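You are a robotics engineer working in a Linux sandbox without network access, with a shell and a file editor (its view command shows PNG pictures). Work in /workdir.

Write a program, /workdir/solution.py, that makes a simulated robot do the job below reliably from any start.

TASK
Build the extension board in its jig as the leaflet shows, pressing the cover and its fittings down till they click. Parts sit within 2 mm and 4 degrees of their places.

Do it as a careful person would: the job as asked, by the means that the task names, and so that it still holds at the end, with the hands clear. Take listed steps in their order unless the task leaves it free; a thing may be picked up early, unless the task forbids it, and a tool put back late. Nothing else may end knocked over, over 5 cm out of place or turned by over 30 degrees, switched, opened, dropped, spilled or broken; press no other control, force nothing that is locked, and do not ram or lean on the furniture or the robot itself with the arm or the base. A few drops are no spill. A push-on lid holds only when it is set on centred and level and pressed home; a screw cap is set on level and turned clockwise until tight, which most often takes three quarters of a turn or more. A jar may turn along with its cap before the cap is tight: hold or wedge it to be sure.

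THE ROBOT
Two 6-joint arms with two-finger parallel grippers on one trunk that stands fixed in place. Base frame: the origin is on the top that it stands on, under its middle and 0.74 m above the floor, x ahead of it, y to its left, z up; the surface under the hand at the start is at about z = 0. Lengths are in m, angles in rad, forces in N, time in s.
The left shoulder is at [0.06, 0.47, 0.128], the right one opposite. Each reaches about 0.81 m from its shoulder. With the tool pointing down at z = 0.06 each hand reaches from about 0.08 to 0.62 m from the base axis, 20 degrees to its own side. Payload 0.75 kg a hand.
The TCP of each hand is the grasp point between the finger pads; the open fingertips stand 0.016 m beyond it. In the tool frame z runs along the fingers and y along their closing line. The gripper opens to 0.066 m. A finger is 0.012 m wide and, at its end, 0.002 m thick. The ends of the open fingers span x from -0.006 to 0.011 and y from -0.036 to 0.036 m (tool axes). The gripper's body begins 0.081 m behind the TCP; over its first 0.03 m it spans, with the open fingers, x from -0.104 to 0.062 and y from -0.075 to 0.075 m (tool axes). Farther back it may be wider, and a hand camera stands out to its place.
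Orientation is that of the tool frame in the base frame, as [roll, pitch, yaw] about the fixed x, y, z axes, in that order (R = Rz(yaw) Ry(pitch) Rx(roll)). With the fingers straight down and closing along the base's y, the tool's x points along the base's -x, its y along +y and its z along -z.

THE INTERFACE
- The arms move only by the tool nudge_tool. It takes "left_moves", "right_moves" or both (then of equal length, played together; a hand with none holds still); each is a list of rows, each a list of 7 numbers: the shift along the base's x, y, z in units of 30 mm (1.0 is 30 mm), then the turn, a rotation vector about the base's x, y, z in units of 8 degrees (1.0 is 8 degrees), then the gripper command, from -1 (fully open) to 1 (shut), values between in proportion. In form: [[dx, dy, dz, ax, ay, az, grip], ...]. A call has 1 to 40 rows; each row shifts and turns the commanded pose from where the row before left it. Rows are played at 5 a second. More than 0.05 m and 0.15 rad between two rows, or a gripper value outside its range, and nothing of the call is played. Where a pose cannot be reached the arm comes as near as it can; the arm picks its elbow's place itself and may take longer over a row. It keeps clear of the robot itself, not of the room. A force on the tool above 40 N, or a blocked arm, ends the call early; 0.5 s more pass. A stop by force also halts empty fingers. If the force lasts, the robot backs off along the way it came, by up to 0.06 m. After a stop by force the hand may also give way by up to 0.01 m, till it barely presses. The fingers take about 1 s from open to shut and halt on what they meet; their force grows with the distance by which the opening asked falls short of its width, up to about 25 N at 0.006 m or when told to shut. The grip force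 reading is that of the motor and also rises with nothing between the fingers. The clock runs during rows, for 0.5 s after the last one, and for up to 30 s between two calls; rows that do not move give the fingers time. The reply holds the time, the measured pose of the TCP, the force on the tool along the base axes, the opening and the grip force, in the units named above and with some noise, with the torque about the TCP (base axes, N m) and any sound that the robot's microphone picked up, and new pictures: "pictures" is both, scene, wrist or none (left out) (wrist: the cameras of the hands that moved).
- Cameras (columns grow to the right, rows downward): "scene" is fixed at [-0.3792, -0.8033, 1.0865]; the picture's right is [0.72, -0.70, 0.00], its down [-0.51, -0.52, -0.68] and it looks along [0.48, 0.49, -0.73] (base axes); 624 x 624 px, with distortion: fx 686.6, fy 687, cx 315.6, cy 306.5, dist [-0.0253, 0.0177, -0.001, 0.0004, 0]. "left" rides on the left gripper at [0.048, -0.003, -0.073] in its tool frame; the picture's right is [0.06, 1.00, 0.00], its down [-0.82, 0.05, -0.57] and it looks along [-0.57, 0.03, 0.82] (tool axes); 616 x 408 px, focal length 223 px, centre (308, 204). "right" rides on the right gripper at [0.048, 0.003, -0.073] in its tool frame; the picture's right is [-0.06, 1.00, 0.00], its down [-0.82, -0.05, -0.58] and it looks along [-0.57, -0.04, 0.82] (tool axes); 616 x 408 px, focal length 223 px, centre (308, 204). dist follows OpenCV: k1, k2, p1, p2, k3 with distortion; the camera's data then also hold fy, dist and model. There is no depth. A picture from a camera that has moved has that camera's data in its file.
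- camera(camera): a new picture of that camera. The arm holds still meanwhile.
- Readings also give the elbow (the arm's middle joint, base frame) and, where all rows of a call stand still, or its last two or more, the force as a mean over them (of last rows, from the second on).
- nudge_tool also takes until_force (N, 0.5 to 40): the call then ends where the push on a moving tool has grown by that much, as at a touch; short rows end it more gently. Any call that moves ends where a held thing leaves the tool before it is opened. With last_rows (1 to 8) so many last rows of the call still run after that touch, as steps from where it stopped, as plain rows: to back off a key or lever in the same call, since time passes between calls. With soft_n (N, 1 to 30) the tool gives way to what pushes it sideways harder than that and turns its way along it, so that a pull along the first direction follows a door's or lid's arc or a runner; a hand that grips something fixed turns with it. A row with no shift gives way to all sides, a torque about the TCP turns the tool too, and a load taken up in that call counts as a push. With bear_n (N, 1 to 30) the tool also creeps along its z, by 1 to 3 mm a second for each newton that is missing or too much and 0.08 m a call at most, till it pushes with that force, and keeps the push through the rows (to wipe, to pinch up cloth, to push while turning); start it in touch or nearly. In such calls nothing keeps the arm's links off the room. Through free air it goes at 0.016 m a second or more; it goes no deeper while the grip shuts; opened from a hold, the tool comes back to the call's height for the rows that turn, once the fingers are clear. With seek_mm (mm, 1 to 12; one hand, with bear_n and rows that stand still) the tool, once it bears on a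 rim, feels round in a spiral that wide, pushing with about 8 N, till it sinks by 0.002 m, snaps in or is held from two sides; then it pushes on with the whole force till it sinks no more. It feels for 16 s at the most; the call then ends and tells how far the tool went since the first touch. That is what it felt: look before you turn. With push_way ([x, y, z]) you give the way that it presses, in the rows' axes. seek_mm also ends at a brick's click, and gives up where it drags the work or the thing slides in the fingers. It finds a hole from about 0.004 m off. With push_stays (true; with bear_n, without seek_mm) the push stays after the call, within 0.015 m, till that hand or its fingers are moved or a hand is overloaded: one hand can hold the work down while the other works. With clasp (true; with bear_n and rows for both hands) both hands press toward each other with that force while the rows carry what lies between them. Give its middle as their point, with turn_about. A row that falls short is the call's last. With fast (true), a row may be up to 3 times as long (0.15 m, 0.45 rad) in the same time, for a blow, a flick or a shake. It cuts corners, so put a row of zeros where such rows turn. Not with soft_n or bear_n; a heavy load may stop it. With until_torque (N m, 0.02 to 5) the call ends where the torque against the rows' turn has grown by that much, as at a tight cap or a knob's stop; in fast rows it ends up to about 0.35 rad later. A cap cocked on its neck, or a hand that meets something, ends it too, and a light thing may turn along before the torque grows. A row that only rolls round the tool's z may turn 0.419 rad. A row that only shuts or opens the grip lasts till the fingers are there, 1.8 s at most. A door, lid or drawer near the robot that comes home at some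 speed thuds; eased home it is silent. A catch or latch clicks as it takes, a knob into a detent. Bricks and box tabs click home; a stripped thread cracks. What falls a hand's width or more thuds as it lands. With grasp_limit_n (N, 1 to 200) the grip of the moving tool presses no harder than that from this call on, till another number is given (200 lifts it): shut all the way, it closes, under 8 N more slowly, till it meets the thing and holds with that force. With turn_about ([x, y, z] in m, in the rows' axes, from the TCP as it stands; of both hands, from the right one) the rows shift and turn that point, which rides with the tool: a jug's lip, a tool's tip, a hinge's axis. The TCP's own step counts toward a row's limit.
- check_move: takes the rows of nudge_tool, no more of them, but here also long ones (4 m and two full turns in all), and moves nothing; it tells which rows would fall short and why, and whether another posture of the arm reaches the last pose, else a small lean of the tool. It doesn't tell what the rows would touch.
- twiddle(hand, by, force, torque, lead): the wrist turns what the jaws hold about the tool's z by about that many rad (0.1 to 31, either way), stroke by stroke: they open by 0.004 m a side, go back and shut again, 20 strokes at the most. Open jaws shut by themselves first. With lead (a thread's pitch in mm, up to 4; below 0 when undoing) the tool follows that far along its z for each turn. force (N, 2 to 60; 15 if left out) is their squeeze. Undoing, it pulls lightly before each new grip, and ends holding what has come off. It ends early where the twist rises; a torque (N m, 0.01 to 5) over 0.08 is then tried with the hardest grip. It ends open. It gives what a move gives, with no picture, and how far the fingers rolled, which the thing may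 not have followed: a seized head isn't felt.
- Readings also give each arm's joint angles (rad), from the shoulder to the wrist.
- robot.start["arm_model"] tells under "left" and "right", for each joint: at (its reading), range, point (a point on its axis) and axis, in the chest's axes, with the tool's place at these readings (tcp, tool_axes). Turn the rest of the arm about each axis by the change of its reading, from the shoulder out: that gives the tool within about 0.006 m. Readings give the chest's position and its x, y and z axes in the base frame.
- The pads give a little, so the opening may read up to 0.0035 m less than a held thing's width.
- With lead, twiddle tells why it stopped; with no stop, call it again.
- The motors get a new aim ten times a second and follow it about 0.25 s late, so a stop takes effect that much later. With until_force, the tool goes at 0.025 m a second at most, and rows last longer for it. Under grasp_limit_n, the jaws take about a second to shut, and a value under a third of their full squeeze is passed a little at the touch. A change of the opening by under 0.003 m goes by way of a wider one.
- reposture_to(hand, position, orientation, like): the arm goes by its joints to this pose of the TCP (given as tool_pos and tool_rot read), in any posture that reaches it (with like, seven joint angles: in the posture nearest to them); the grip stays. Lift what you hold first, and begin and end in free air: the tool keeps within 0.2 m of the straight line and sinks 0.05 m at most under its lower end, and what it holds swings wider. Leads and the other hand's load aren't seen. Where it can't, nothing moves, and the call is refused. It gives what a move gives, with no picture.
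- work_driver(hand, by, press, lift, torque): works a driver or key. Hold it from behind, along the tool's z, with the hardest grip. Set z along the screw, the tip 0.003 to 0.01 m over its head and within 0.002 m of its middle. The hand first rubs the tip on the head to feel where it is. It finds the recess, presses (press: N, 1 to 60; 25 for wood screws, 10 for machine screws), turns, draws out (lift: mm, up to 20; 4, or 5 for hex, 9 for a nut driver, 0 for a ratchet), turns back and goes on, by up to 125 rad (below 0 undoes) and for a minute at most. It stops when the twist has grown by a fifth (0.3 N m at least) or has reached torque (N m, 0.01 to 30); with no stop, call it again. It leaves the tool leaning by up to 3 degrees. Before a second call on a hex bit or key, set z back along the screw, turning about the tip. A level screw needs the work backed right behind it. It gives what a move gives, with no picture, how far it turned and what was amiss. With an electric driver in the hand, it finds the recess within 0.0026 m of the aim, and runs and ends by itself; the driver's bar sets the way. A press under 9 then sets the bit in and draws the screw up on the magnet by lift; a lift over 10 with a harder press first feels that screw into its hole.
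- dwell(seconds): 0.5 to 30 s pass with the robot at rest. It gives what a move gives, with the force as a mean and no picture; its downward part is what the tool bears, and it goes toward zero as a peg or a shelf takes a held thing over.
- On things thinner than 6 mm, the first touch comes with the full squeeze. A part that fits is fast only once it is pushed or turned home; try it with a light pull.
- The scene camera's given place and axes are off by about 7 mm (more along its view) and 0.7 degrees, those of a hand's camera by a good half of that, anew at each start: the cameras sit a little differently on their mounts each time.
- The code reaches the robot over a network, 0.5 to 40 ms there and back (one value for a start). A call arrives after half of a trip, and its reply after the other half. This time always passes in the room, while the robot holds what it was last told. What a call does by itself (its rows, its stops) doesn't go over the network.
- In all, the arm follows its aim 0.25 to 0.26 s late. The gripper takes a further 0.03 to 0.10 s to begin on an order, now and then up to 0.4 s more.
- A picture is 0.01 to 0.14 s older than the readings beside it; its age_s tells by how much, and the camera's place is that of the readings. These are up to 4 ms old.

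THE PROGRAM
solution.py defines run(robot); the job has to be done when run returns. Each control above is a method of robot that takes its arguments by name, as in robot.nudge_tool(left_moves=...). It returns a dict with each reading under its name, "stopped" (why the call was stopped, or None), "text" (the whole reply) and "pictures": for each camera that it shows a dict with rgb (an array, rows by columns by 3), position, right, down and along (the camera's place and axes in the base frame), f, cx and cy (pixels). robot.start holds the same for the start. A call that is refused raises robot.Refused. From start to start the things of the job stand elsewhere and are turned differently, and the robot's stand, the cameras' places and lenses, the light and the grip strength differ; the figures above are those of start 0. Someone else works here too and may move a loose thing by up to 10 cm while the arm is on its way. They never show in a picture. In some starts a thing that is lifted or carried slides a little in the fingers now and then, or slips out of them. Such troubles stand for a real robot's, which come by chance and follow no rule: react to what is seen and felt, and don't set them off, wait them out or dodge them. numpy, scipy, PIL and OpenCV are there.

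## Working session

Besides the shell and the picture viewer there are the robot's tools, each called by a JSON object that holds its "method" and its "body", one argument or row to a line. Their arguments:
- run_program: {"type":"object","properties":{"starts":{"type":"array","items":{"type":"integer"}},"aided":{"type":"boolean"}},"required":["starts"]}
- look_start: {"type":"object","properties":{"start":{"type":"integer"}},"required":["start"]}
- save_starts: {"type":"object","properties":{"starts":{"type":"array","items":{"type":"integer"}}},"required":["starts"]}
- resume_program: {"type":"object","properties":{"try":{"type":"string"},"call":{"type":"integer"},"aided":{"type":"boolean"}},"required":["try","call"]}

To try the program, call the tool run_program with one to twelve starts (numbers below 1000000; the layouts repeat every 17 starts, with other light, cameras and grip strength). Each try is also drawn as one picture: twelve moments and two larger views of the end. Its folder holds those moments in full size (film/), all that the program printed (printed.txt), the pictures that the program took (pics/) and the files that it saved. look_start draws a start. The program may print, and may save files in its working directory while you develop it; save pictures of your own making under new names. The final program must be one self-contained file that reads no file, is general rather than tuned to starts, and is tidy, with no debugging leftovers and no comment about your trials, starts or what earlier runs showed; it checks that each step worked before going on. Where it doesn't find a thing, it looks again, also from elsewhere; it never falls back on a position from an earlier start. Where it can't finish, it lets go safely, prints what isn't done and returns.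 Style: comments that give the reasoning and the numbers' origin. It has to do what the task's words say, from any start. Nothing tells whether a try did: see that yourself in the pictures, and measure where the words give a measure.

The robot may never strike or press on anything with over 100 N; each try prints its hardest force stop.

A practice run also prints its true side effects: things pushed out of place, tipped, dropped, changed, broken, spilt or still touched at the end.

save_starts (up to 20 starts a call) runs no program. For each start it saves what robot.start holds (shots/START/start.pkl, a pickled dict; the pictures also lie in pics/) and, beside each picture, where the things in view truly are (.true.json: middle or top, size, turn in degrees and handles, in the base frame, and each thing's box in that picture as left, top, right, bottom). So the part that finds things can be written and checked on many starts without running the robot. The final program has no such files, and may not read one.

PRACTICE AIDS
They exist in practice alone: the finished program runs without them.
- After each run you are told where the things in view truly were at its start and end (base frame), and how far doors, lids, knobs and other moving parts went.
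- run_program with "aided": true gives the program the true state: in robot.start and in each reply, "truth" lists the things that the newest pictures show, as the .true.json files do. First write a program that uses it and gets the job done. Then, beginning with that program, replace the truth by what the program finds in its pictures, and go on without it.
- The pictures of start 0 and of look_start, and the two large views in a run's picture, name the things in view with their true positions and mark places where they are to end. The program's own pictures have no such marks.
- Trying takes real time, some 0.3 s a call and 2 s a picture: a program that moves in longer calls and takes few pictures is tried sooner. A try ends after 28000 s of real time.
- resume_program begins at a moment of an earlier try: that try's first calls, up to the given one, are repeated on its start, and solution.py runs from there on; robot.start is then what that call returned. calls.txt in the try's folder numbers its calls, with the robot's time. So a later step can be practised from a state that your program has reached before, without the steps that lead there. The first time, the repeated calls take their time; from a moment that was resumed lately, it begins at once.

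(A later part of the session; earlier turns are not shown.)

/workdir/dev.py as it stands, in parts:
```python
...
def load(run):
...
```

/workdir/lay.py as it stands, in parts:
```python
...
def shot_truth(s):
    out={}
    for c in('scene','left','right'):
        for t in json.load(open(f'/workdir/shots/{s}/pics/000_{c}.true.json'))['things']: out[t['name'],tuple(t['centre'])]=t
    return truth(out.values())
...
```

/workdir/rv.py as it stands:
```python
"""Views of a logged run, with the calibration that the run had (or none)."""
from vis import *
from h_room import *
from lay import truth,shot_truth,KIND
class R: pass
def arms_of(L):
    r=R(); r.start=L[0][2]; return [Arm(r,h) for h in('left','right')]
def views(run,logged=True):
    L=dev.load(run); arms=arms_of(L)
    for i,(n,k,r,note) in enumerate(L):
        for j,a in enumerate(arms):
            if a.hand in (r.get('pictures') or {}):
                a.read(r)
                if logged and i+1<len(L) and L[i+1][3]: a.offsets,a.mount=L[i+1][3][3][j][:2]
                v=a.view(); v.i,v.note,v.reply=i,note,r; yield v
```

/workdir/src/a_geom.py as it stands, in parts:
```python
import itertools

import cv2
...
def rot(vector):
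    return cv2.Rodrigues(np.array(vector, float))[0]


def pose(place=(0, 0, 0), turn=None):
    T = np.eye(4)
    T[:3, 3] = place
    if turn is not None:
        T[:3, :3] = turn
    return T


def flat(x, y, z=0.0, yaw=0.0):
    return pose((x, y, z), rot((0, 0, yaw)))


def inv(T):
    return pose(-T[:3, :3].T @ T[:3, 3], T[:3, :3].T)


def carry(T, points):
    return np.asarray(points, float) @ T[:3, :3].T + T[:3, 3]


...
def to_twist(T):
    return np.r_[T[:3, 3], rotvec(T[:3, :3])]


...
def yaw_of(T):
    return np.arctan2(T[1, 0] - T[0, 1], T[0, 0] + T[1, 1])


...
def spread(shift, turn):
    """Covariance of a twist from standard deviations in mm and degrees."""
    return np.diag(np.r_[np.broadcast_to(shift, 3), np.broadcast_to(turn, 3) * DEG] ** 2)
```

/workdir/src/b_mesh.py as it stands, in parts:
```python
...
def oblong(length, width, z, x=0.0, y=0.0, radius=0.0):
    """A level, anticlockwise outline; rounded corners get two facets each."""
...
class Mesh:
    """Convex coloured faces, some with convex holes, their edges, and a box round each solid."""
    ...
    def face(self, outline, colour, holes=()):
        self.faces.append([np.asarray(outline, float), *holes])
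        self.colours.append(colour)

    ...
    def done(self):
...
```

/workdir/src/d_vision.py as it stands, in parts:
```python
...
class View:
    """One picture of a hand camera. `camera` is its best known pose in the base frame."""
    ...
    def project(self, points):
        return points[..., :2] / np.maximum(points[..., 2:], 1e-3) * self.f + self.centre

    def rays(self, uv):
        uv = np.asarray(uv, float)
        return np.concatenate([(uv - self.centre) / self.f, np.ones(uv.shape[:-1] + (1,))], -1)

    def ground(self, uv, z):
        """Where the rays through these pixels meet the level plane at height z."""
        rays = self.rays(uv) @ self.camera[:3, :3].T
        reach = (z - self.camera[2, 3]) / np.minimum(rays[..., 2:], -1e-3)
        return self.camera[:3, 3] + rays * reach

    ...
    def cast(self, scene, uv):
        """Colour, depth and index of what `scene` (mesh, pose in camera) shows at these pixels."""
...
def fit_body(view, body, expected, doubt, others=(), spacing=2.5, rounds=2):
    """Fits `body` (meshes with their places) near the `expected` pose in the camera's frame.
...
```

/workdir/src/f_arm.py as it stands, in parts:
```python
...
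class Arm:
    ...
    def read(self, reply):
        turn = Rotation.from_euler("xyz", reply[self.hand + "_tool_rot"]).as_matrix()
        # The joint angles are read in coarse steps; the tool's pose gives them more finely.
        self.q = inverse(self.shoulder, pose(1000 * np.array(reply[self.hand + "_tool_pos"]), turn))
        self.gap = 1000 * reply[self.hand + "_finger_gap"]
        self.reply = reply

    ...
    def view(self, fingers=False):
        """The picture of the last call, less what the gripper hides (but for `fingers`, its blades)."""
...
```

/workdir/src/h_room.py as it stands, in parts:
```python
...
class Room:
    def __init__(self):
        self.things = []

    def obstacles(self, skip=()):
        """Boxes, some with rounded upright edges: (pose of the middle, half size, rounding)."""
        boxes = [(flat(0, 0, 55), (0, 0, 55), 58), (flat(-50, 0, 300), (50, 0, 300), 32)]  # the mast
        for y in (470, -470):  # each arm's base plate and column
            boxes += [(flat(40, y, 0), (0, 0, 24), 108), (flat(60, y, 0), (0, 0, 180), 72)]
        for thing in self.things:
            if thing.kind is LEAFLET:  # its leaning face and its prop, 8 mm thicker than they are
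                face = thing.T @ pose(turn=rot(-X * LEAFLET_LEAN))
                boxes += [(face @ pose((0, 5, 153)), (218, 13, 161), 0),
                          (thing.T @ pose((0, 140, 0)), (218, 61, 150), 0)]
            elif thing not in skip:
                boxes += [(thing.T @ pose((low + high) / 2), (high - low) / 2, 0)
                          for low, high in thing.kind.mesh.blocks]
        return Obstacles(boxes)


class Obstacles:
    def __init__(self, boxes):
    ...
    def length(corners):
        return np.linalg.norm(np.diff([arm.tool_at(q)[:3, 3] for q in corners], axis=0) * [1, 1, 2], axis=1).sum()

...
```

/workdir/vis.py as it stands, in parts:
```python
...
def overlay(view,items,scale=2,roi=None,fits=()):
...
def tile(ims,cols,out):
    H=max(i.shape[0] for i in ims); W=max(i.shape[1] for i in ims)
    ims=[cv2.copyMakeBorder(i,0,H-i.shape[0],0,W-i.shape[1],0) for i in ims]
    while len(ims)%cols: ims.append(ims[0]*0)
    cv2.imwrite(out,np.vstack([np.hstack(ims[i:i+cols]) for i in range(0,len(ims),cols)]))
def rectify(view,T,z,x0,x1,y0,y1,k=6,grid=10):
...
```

```bash
cd /workdir; cat > src/i_search.py <<'E'
from h_room import *
#<
# ---------------------------------------------------------------------------------------------
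# Finding things. A pose is judged by probes: points on the thing's top, which should show its
# colours where nothing known explains them, and points round it, which should show what is known.
# ---------------------------------------------------------------------------------------------

def likeness(pixels, colour, slack=0.07, darkest=0.5, brightest=1.5):
    """1 for pixels that have this colour in some light; 0.6 where the hue is `slack` rad off."""
    scale = np.clip((pixels * colour).sum(-1) / (colour * colour).sum(-1), darkest, brightest)
    miss = ((pixels - scale[..., None] * colour) ** 2).sum(-1)
    return np.exp(-0.5 * miss / (16 + slack ** 2 * (pixels ** 2).sum(-1)))


class Rest:
    """One way for a thing to lie on a level surface: `T` is its pose over the point (0, 0, 0)."""

    def __init__(self, kind, turn):
        corners = kind.mesh.corners @ turn.T
        low, high = corners.min(0), corners.max(0)
        self.kind, self.upright = kind, turn[2, 2] > 0.9
        self.T = pose(-np.r_[(low + high)[:2] / 2, low[2]], turn)
        half, self.top = (high - low)[:2] / 2, (high - low)[2]
        self.radius = np.linalg.norm(half)
        # The top view is drawn as by a camera 10 m up, at about 200 pixels to its length.
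        pitch = np.clip(self.radius / 100, 0.25, 0.7)
        eye = View(dict(rgb=np.zeros((1, 1, 3)), f=1e4 / pitch, cx=0.5, cy=0.5), pose(1e4 * Z, DOWN))
        grid = np.stack(np.meshgrid(*[np.arange(-h, h) for h in half / pitch + 2]), -1)
        colour, depth, owner = eye.cast([(kind.mesh, inv(eye.camera) @ self.T)], grid.reshape(-1, 2))
        self.palette, label = np.unique(colour.round(), axis=0, return_inverse=True)
        label = label.reshape(grid.shape[:2])
        inner = ndimage.distance_transform_edt(ndimage.morphological_gradient(label, 2) == 0) * pitch
        # Probes keep off the blurred borders, and small patches of colour get more than their share.
        weight = (np.minimum(inner + pitch / 2, 3).ravel() ** 2 * (owner == 0)
                  * (likeness(colour, TABLE, 0.02, 0.3) < 0.9))
        weight /= np.sqrt(np.bincount(label.ravel(), weight) + 1e-9)[label.ravel()]
        chosen = np.searchsorted(np.cumsum(weight), (np.arange(PROBES) + 0.5) / PROBES * weight.sum())
        self.probes = carry(eye.camera, eye.rays(grid.reshape(-1, 2)[chosen]) * depth[chosen, None])
        self.labels = label.ravel()[chosen]
        # Each place round it is probed at its foot's height and at its top's: one of them is in sight.
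        outline = oblong(*(2 * half + 8), 0, radius=min(half.min(), 6) + 3)
        run = np.r_[0, np.cumsum(np.linalg.norm(outline - np.roll(outline, -1, 0), axis=1))]
        ring = np.transpose([np.interp(np.arange(RING) / RING * run[-1], run, np.r_[c, c[0]]) for c in outline.T])
        self.points = np.vstack([self.probes, ring, ring + Z * min(self.top, 30)])


PROBES, RING = 80, 24


@functools.cache
def rests_of(kind):
    """Upright first, then the ways in which a part may have fallen. Long ones don't stand on end."""
    turns = [0 * X]
    if kind.grips:
        turns += [X * QUARTER, X * np.pi]
    if kind.grips and kind.turns != ROUND:
        turns += [-X * QUARTER] + [Y * QUARTER, -Y * QUARTER] * int(kind.radius < 50)
    return [Rest(kind, rot(turn)) for turn in turns]


class Search:
    """Looks for things in one picture. `plain` is how well the known explains each pixel."""

    def __init__(self, view, room):
        self.view, self.room, self.scene = view, room, []
        self.random = np.random.default_rng(0)
        self.blind = view.hidden.copy()
        self.plain = likeness(view.rgb, TABLE.astype(np.float32), 0.04, 0.35, 1.7)
        self.spots = np.nonzero((self.plain < 0.7) & ~self.blind)
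        self.matches = {}

    def match(self, colour):
        if tuple(colour) not in self.matches:
            self.matches[tuple(colour)] = likeness(self.view.rgb[self.spots], colour)
        return self.matches[tuple(colour)]

    def explain(self, items):
        """Takes in meshes with their poses in the camera, so that only what is new stands out."""
        view, (height, width) = self.view, self.blind.shape
        self.scene += items
        grid = np.stack(np.meshgrid(np.arange(0, width, 2), np.arange(0, height, 2)), -1) + 0.5
        corners = view.project(np.vstack([carry(T, mesh.corners) for mesh, T in items]))
        inside = ((grid > corners.min(0) - 2) & (grid < corners.max(0) + 2)).all(-1)
        if not inside.any():
            return
        colour, owner = np.tile(np.float32(TABLE), inside.shape + (1,)), np.full(inside.shape, -1)
        colour[inside], _, owner[inside] = view.cast(items, grid[inside])
        near = cv2.resize(cv2.dilate(np.uint8(owner >= 0), np.ones((3, 3))), (width, height)) > 0
        if items[0][0] is LEAFLET.mesh:  # its drawings of the parts must not be taken for them
            self.blind |= cv2.dilate(np.uint8(near), np.ones((7, 7))) > 0
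            return
        colour = cv2.resize(colour, (width, height))
        v, u = (index[near[self.spots]] for index in self.spots)
        for dv, du in ((0, 0), (2, 0), (-2, 0), (0, 2), (0, -2)):
            drawn = colour[np.clip(v + dv, 0, height - 1), np.clip(u + du, 0, width - 1)]
            self.plain[v, u] = np.maximum(self.plain[v, u], likeness(view.rgb[v, u], drawn, 0.06, 0.35, 1.6))

    def pixels(self, rest, places):
        """For each place (x, y, z, yaw), the rest's points as flat pixel indices, and which show."""
        view, (x, y, z) = self.view, np.float32(rest.points.T)
        place = np.float32(places).T[..., None]
        c, s = np.cos(place[3]), np.sin(place[3])
        world = (place[0] + c * x - s * y, place[1] + s * x + c * y, place[2] + z)
        right, down, along = (row[3] + sum(a * b for a, b in zip(row, world))
                              for row in np.float32(inv(view.camera)[:3]))
        scale = np.float32(view.f) / np.maximum(along, 1)
        u, v = (np.int32(a * scale + np.float32(middle + 0.5)) for a, middle in zip((right, down), view.centre))
        shown = (u > 0) & (u < view.size[0]) & (v > 0) & (v < view.size[1])
        index = (v * view.size[0] + u) * shown
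        return index, shown & ~self.blind.ravel()[index]

    def judge(self, rest, gains, places):
        """Each place's score, at most 1, and the share of its points that are in sight."""
        index, shown = self.pixels(rest, places)
        gain = (gains[rest.labels, index[:, :PROBES]] * shown[:, :PROBES]).sum(1)
        round_it = np.where(shown, self.plain.ravel()[index], -1)[:, PROBES:].reshape(-1, 2, RING).max(1)
        clutter = np.where(round_it < 0, 0, 1 - round_it).sum(1)
        top, ring = shown[:, :PROBES].mean(1), (round_it >= 0).mean(1)
        return (gain / PROBES / (top + 0.1) - 0.5 * clutter / RING / (ring + 0.1)) * 1.1, np.minimum(top, ring)

    def locate(self, rest, hints=(), anywhere=True):
        """The best place near one of the hints or `anywhere`: (score, share in sight, pose)."""
        plain, random = self.plain[self.spots], self.random
        gains = np.tile(-0.6 * self.plain, (len(rest.palette), 1, 1))
        places = [np.zeros((0, 4))]
        for label in np.unique(rest.labels):
            gain = 0.25 + 0.75 * self.match(rest.palette[label]) - plain
            gains[label][self.spots] = np.maximum(gain, -0.6)
            # Guesses put a probe on a pixel of its colour, at any turn.
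            v, u = (index[(gain > 0.6) & ~self.blind[self.spots]] for index in self.spots)
            fitting = self.room.holds(self.view.ground(np.c_[u, v], rest.top / 2), 120)
            if anywhere and fitting.sum() > 5:
                probes = np.repeat(rest.probes[rest.labels == label], min(10 + fitting.sum() // 4, 25), 0)
                pick = random.choice(np.flatnonzero(fitting), len(probes))
                uv, yaw = np.c_[u[pick], v[pick]], random.uniform(-np.pi, np.pi, len(probes))
                floor = self.room.height(self.view.ground(uv, probes[:, 2:]), rest.kind)
                spot = self.view.ground(uv, (probes[:, 2] + floor)[:, None])
                spot = spot[:, 0] + 1j * spot[:, 1] - (probes[:, 0] + 1j * probes[:, 1]) * np.exp(1j * yaw)
                places.append(np.c_[spot.real, spot.imag, floor, yaw])
        for T in hints:
            T = T @ inv(rest.T)
            places.append(np.r_[T[:3, 3], yaw_of(T)] + random.normal(size=(150, 4)) * random.uniform(0, 1, (150, 1))
                          * [8, 8, 0, 6 / rest.radius])
        places, gains = np.vstack(places), gains.reshape(len(gains), -1)
        # The best guesses breed, in ever finer steps. Unrelated ones are kept so as not to get stuck.
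        for size in (0.12 * rest.radius + 2, 0.06 * rest.radius + 1.5, 0.02 * rest.radius + 1, 1, 0):
            places = places[self.room.holds(places)]
            if not len(places):
                return 0, 0, None
            score, share = self.judge(rest, gains, places)
            order = np.argsort(np.maximum(0.8 - share, 0) * 0.5 - score)
            if not size or score[order[0]] < 0.05:
                break
            cells = np.round(places[order] / [3 * size, 3 * size, 1, 3 * size / rest.radius])
            places = places[order[np.sort(np.unique(cells[:200], axis=0, return_index=True)[1])[:12]]]
            steps = random.normal(size=(360, 4)) * [size, size, 0, size / rest.radius]
            places = np.vstack([places, np.tile(places, (360, 1))[:360] + steps * random.uniform(0.2, 1, (360, 1))])
        return score[order[0]], share[order[0]], flat(*places[order[0]]) @ rest.T
E
python - <<'E'
p='/workdir/src/a_geom.py'; s=open(p).read()
s=s.replace("import itertools\n","import functools\nimport itertools\n"); open(p,'w').write(s)
p='/workdir/src/h_room.py'; s=open(p).read()
s=s.replace('''        self.things = []

''','''        self.things = []

    @staticmethod
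    def holds(points, margin=0):
        """Whether these points lie on the stretch of table that the arms serve."""
        return (np.abs(points[:, 0] - 320) < 350 + margin) & (np.abs(points[:, 1]) < 740 + margin)

    def height(self, points, kind):
        """The height of what a part would rest on at these points."""
        height = np.zeros(len(points))
        for thing in self.things if kind.grips else ():
            if thing.kind.radius > 45 and thing.kind is not LEAFLET and thing.kind is not kind:
                low, high = thing.kind.mesh.blocks[0]
                local = carry(inv(thing.T), points)[:, :2]
                over = ((local > low[:2]) & (local < high[:2])).all(1)
                height[over] = np.maximum(height[over], thing.T[2, 3] + high[2])
        return height

''',1)
open(p,'w').write(s)
E
cat > d1.py <<'E'
from rv import *
from i_search import *
import time
st=int(sys.argv[1]); ims=[]
KINDS=[LEAFLET,JIG,STAND,COVER,SHELL,BLOCK,SOCKET,TERMINAL,*STRIPS.values(),SWITCH,LENS,FUSE]
t0=time.time(); [rests_of(k) for k in KINDS]; print('rests',time.time()-t0)
tr=shot_truth(st)
for v in views(f'011_start{st}'):
    if not(v.i==0 or v.note and v.note[1]=='survey' and v.i>6): continue
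    t0=time.time(); room=Room(); s=Search(v,room); out=[]
    for k in KINDS:
        for n in range(4 if k is SOCKET else 1):
            sc,sh,T=s.locate(rests_of(k)[0])
            if sc<.2: break
            d=min([np.linalg.norm((T-U)[:2,3]) for kk,U in tr if kk is k],default=999)
            ok=sc>.35 and sh>.3
            out.append('%s%s %.2f/%.1f%s'%('' if ok else '(',k.name[:5],sc,sh,'' if d<45 else '!!'))
            if not ok: break
            s.explain([(k.mesh,inv(v.camera)@T)])
    print(v.i,'%.2fs'%(time.time()-t0),', '.join(out)); ims.append(overlay(v,s.scene,1))
tile(ims[:9] if sys.argv[2]=='0' else ims[9:18],3,'v/a.png')
E
export OMP_NUM_THREADS=1 OPENBLAS_NUM_THREADS=1; python d1.py 3 1
```

```text
rests 0.9955103397369385
0 0.63s leafl 0.51/0.8!!, jig 0.88/0.8, strip 0.67/0.4, cover 0.76/0.7, shell 0.87/1.0, small 0.78/1.0, socke 0.55/0.8!!, socke 0.65/0.8!!, socke 0.58/0.8!!, socke 0.38/0.7!!, red s 0.43/0.4, (black 0.30/0.5!!, switc 0.68/0.9, pilot 0.85/1.0, fuse  0.77/1.0!!
0 0.49s leafl 0.72/0.7!!, jig 0.78/0.8, strip 0.73/0.9, (cover 0.60/0.3, (shell 0.64/0.2!!, socke 0.84/1.0, socke 0.84/1.0, socke 0.79/0.8, socke 0.79/1.0, (red s 0.34/1.0, green 0.46/1.0, (black 0.52/0.3!!, switc 0.40/0.8, fuse  0.63/0.8!!
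7 0.24s leafl 0.74/0.3!!
8 0.60s (leafl 0.57/0.2!!, jig 0.80/0.5, (strip 0.24/0.3!!, (cover 0.44/0.1!!, (shell 0.74/0.2!!, socke 0.60/1.0!!, socke 0.69/1.0!!, socke 0.58/0.9!!, socke 0.68/0.6!!, (termi 0.29/0.8!!, (red s 0.49/0.1!!, (green 0.41/0.1!!, black 0.40/0.4!!, switc 0.80/1.0, pilot 0.89/1.0, fuse  0.75/1.0!!
9 0.49s leafl 0.67/0.3!!, (jig 0.34/0.2!!, (strip 0.34/0.3!!, cover 0.84/0.8, shell 0.56/0.4!!, small 0.84/1.0, socke 0.82/0.8, socke 0.60/0.8!!, socke 0.54/0.8!!, socke 0.69/0.5!!, black 0.39/0.7!!, switc 0.72/1.0, pilot 0.89/1.0, fuse  0.69/0.8!!
10 0.46s (leafl 0.59/0.3!!, jig 0.86/0.8, strip 0.75/0.9, cover 0.77/0.3, (shell 0.68/0.2!!, socke 0.68/0.8!!, termi 0.57/1.0, red s 0.37/1.0, green 0.40/0.9, black 0.68/0.4!!, switc 0.39/1.0!!, fuse  0.97/1.0!!
11 0.54s leafl 0.45/0.4!!, (jig 0.62/0.2!!, (strip 0.62/0.1!!, cover 0.42/0.4, (shell 0.52/0.3!!, small 0.56/0.6!!, socke 0.57/1.0!!, socke 0.60/0.6!!, socke 0.46/1.0!!, socke 0.42/0.8!!, termi 0.44/1.0!!, red s 0.42/0.6!!, black 0.72/0.3, switc 0.49/1.0!!, fuse  0.90/1.0!!
12 0.36s leafl 0.61/0.4!!, (jig 0.43/0.1!!, (strip 0.40/0.1!!, (cover 0.64/0.2, (shell 0.59/0.0!!, small 0.77/0.4!!, (socke 0.32/0.9!!
13 0.42s leafl 0.58/0.4!!, (jig 0.24/0.5!!, (strip 0.24/0.2!!, shell 0.85/0.3, small 0.85/0.5, socke 0.44/0.8!!, socke 0.41/1.0!!, socke 0.42/1.0!!, socke 0.51/1.0!!, black 0.63/0.4!!, switc 0.38/1.0!!, fuse  0.96/1.0!!
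15 0.48s leafl 0.61/0.4!!, jig 0.85/0.7, (cover 0.54/0.2!!, shell 0.92/1.0, (small 0.23/1.0!!, (socke 0.50/0.1!!, (termi 0.25/1.0!!, red s 0.49/0.4!!, (green 0.29/0.1!!, (black 0.61/0.1!!, switc 0.52/1.0!!, fuse  0.74/1.0!!
17 0.62s leafl 0.51/0.6!!, jig 0.61/0.3!!, (strip 0.54/0.2!!, (cover 0.70/0.2, shell 0.77/0.6, small 0.71/0.7!!, socke 0.68/1.0!!, socke 0.71/1.0!!, socke 0.66/1.0!!, socke 0.71/0.7!!, red s 0.47/0.5, green 0.47/0.5, black 0.73/0.6, fuse  0.63/1.0!!
18 0.59s (leafl 0.52/0.2!!, jig 0.81/0.5, strip 0.66/0.4, (cover 0.65/0.3!!, shell 0.47/0.8!!, socke 0.71/1.0!!, socke 0.69/1.0!!, socke 0.69/1.0!!, socke 0.60/0.9!!, (termi 0.58/0.1!!, red s 0.63/0.3, green 0.39/0.5, black 0.39/0.5!!, (switc 0.28/1.0!!, fuse  0.79/1.0!!
19 0.66s leafl 0.66/0.4!!, jig 0.73/0.5, strip 0.74/1.0, cover 0.60/0.7, shell 0.45/0.7!!, small 0.51/0.5!!, socke 0.85/1.0, socke 0.79/1.0!!, socke 0.64/1.0!!, socke 0.62/1.0!!, termi 0.40/1.0!!, red s 0.45/1.0, green 0.48/1.0, (black 0.32/0.8!!, (switc 0.21/0.8!!, fuse  0.75/0.8!!
20 0.54s leafl 0.69/0.4!!, jig 0.62/0.8, (cover 0.60/0.2!!, shell 0.68/0.4!!, small 0.36/0.7!!, socke 0.66/0.6!!, socke 0.71/0.4!!, (red s 0.32/1.0!!, black 0.54/1.0, (switc 0.35/1.0!!, fuse  0.88/1.0!!
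21 0.66s leafl 0.53/0.6!!, jig 0.67/0.6!!, strip 0.41/0.5!!, cover 0.58/0.4!!, shell 0.38/0.8!!, small 0.46/0.8!!, socke 0.69/1.0!!, socke 0.69/0.8!!, socke 0.65/0.3!!, (socke 0.32/1.0!!, termi 0.38/0.8!!, red s 0.41/1.0!!, green 0.47/0.9!!, black 0.69/0.3!!, switc 0.52/0.5!!, fuse  0.94/0.8!!
22 0.64s leafl 0.54/0.7!!, jig 0.63/0.5!!, (cover 0.50/0.2!!, (shell 0.56/0.3!!, (small 0.61/0.2!!, socke 0.83/1.0, socke 0.82/1.0, socke 0.55/0.5!!, (socke 0.28/0.7!!, red s 0.41/1.0, green 0.40/1.0, black 0.43/0.4!!, fuse  0.56/1.0!!
23 0.53s (leafl 0.62/0.2!!, (strip 0.37/0.1!!, (shell 0.66/0.3!!, small 0.73/0.3!!, socke 0.87/1.0, socke 0.77/0.8, socke 0.79/0.5, (red s 0.21/0.1!!, (green 0.21/0.1!!, black 0.46/0.6!!, switc 0.38/1.0!!, fuse  0.96/1.0!!
25 0.58s (leafl 0.63/0.3!!, jig 0.71/0.7!!, strip 0.77/0.8, (cover 0.69/0.2, (shell 0.67/0.2!!, socke 0.81/0.8, socke 0.48/0.5!!, (socke 0.29/1.0!!, termi 0.53/1.0!!, red s 0.36/1.0, green 0.49/1.0, black 0.60/0.7!!, switc 0.51/1.0!!, fuse  0.99/1.0!!
```

View /workdir/v/a.png

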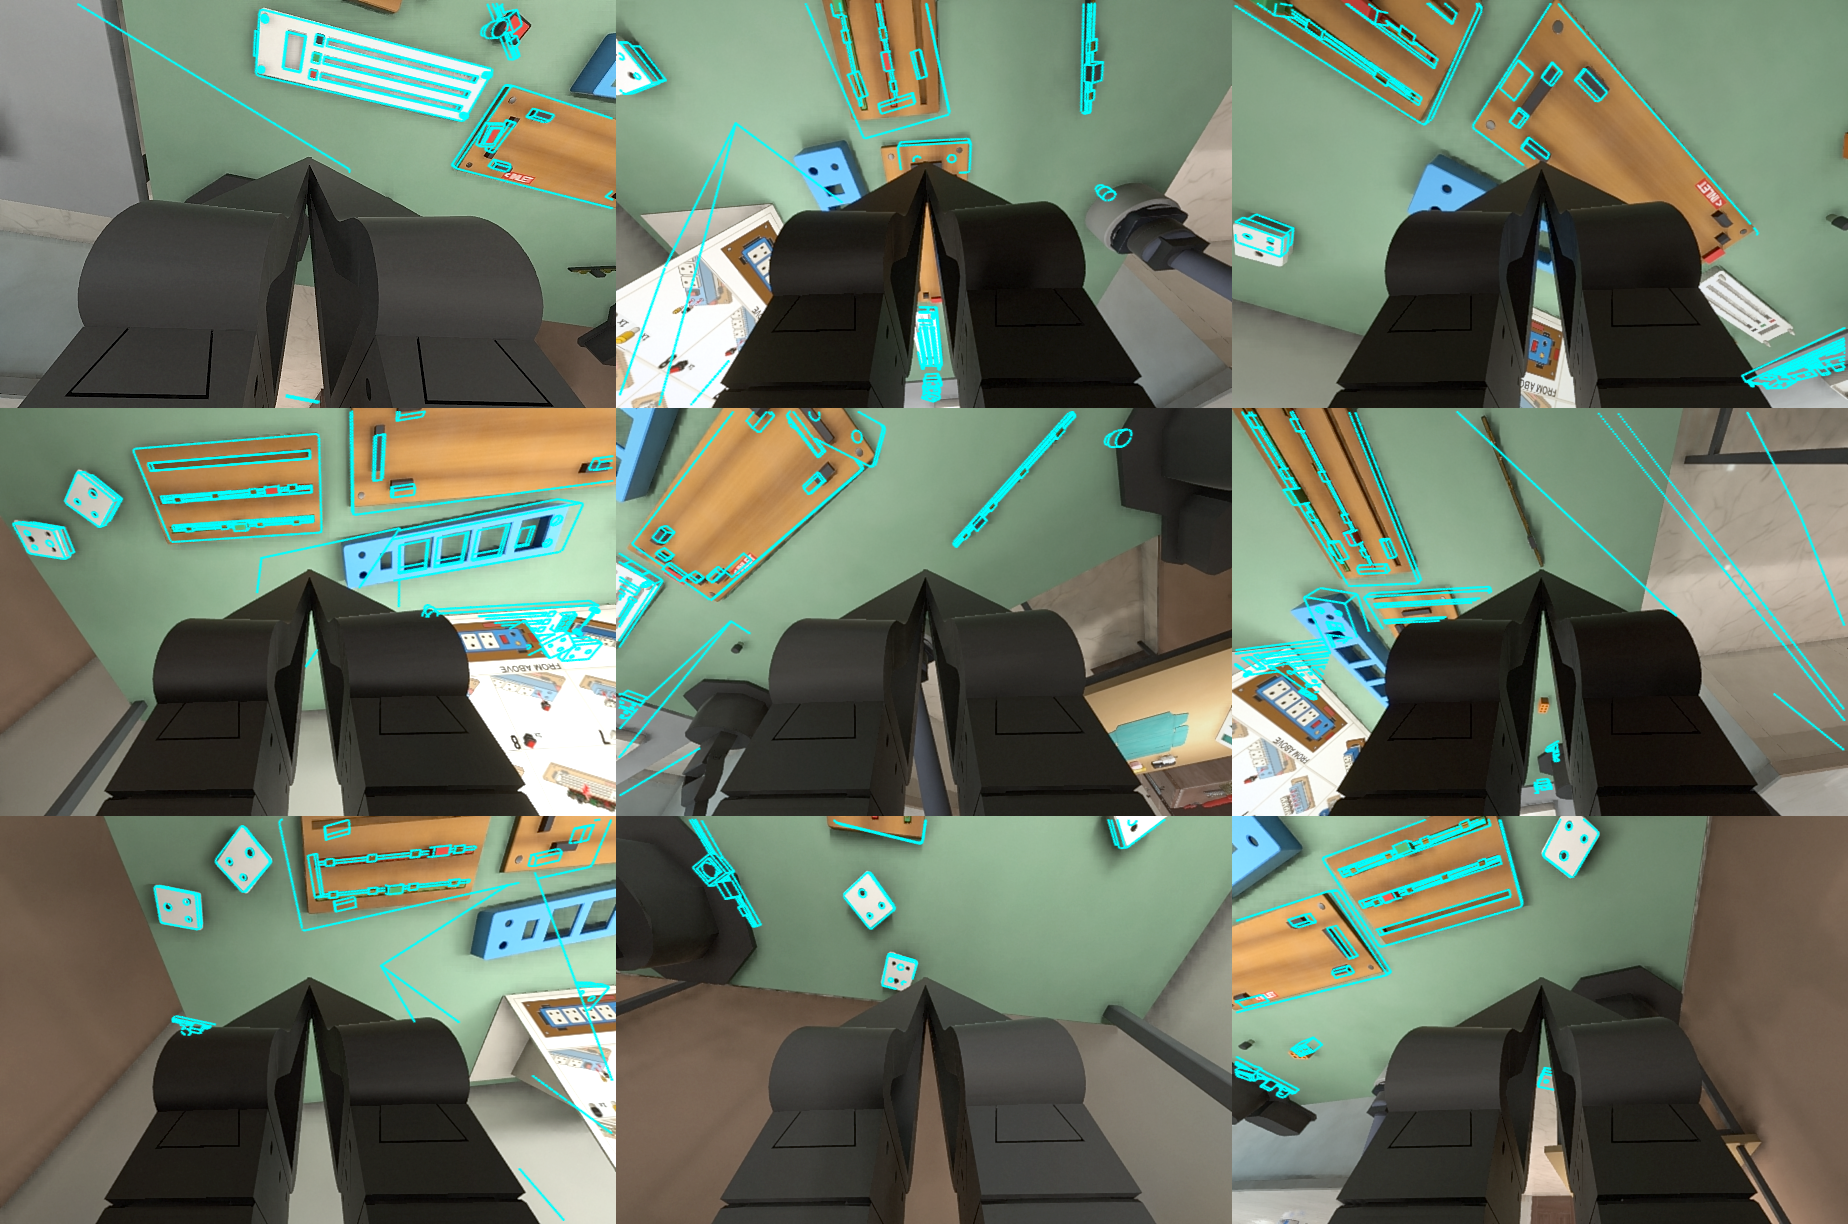

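```bash
cd /workdir; export OMP_NUM_THREADS=1; cat > m3.py <<'E'
from rv import *
import pickle
ims=[]
for s,c in((2,'right'),(8,'right'),(14,'left'),(6,'left'),(16,'left'),(11,'left')):
    r=R(); r.start=pickle.load(open(f'shots/{s}/start.pkl','rb')); a=Arm(r,c); v=a.view()
    T=[T for k,T in shot_truth(s) if k is LEAFLET][0]
    m=Mesh(); m.face(oblong(420,306,0,0,153),WHITE); m.done()
    F=T@pose(turn=rot(X*60*DEG))
    fit=fit_body(v,[(m,np.eye(4))],inv(v.camera)@F,spread(9,2))
    print(fit.quality,fit.count,to_twist(inv(inv(v.camera)@F)@fit.T))
    ims.append(rectify(v,fit.T,0,-230,230,-20,230,1.3,50))
tile(ims,3,'v/a.png')
E
python m3.py
```

```text
0.6462136776444489 108 [ -5.6  -16.77   6.54   0.     0.    -0.05]
0.7847950478909469 109 [19.66 16.25 -5.6  -0.   -0.03  0.04]
0.7966476186309476 140 [ 17.37 -16.06   2.77  -0.01   0.01   0.02]
0.6910566118181545 119 [10.69 -1.03 -2.38  0.01 -0.01  0.03]
0.4400049479410094 132 [-12.72  10.67  -9.99   0.04   0.05  -0.01]
0.6683896896784419 116 [-1.83 -6.26  3.2  -0.    0.01 -0.  ]
```

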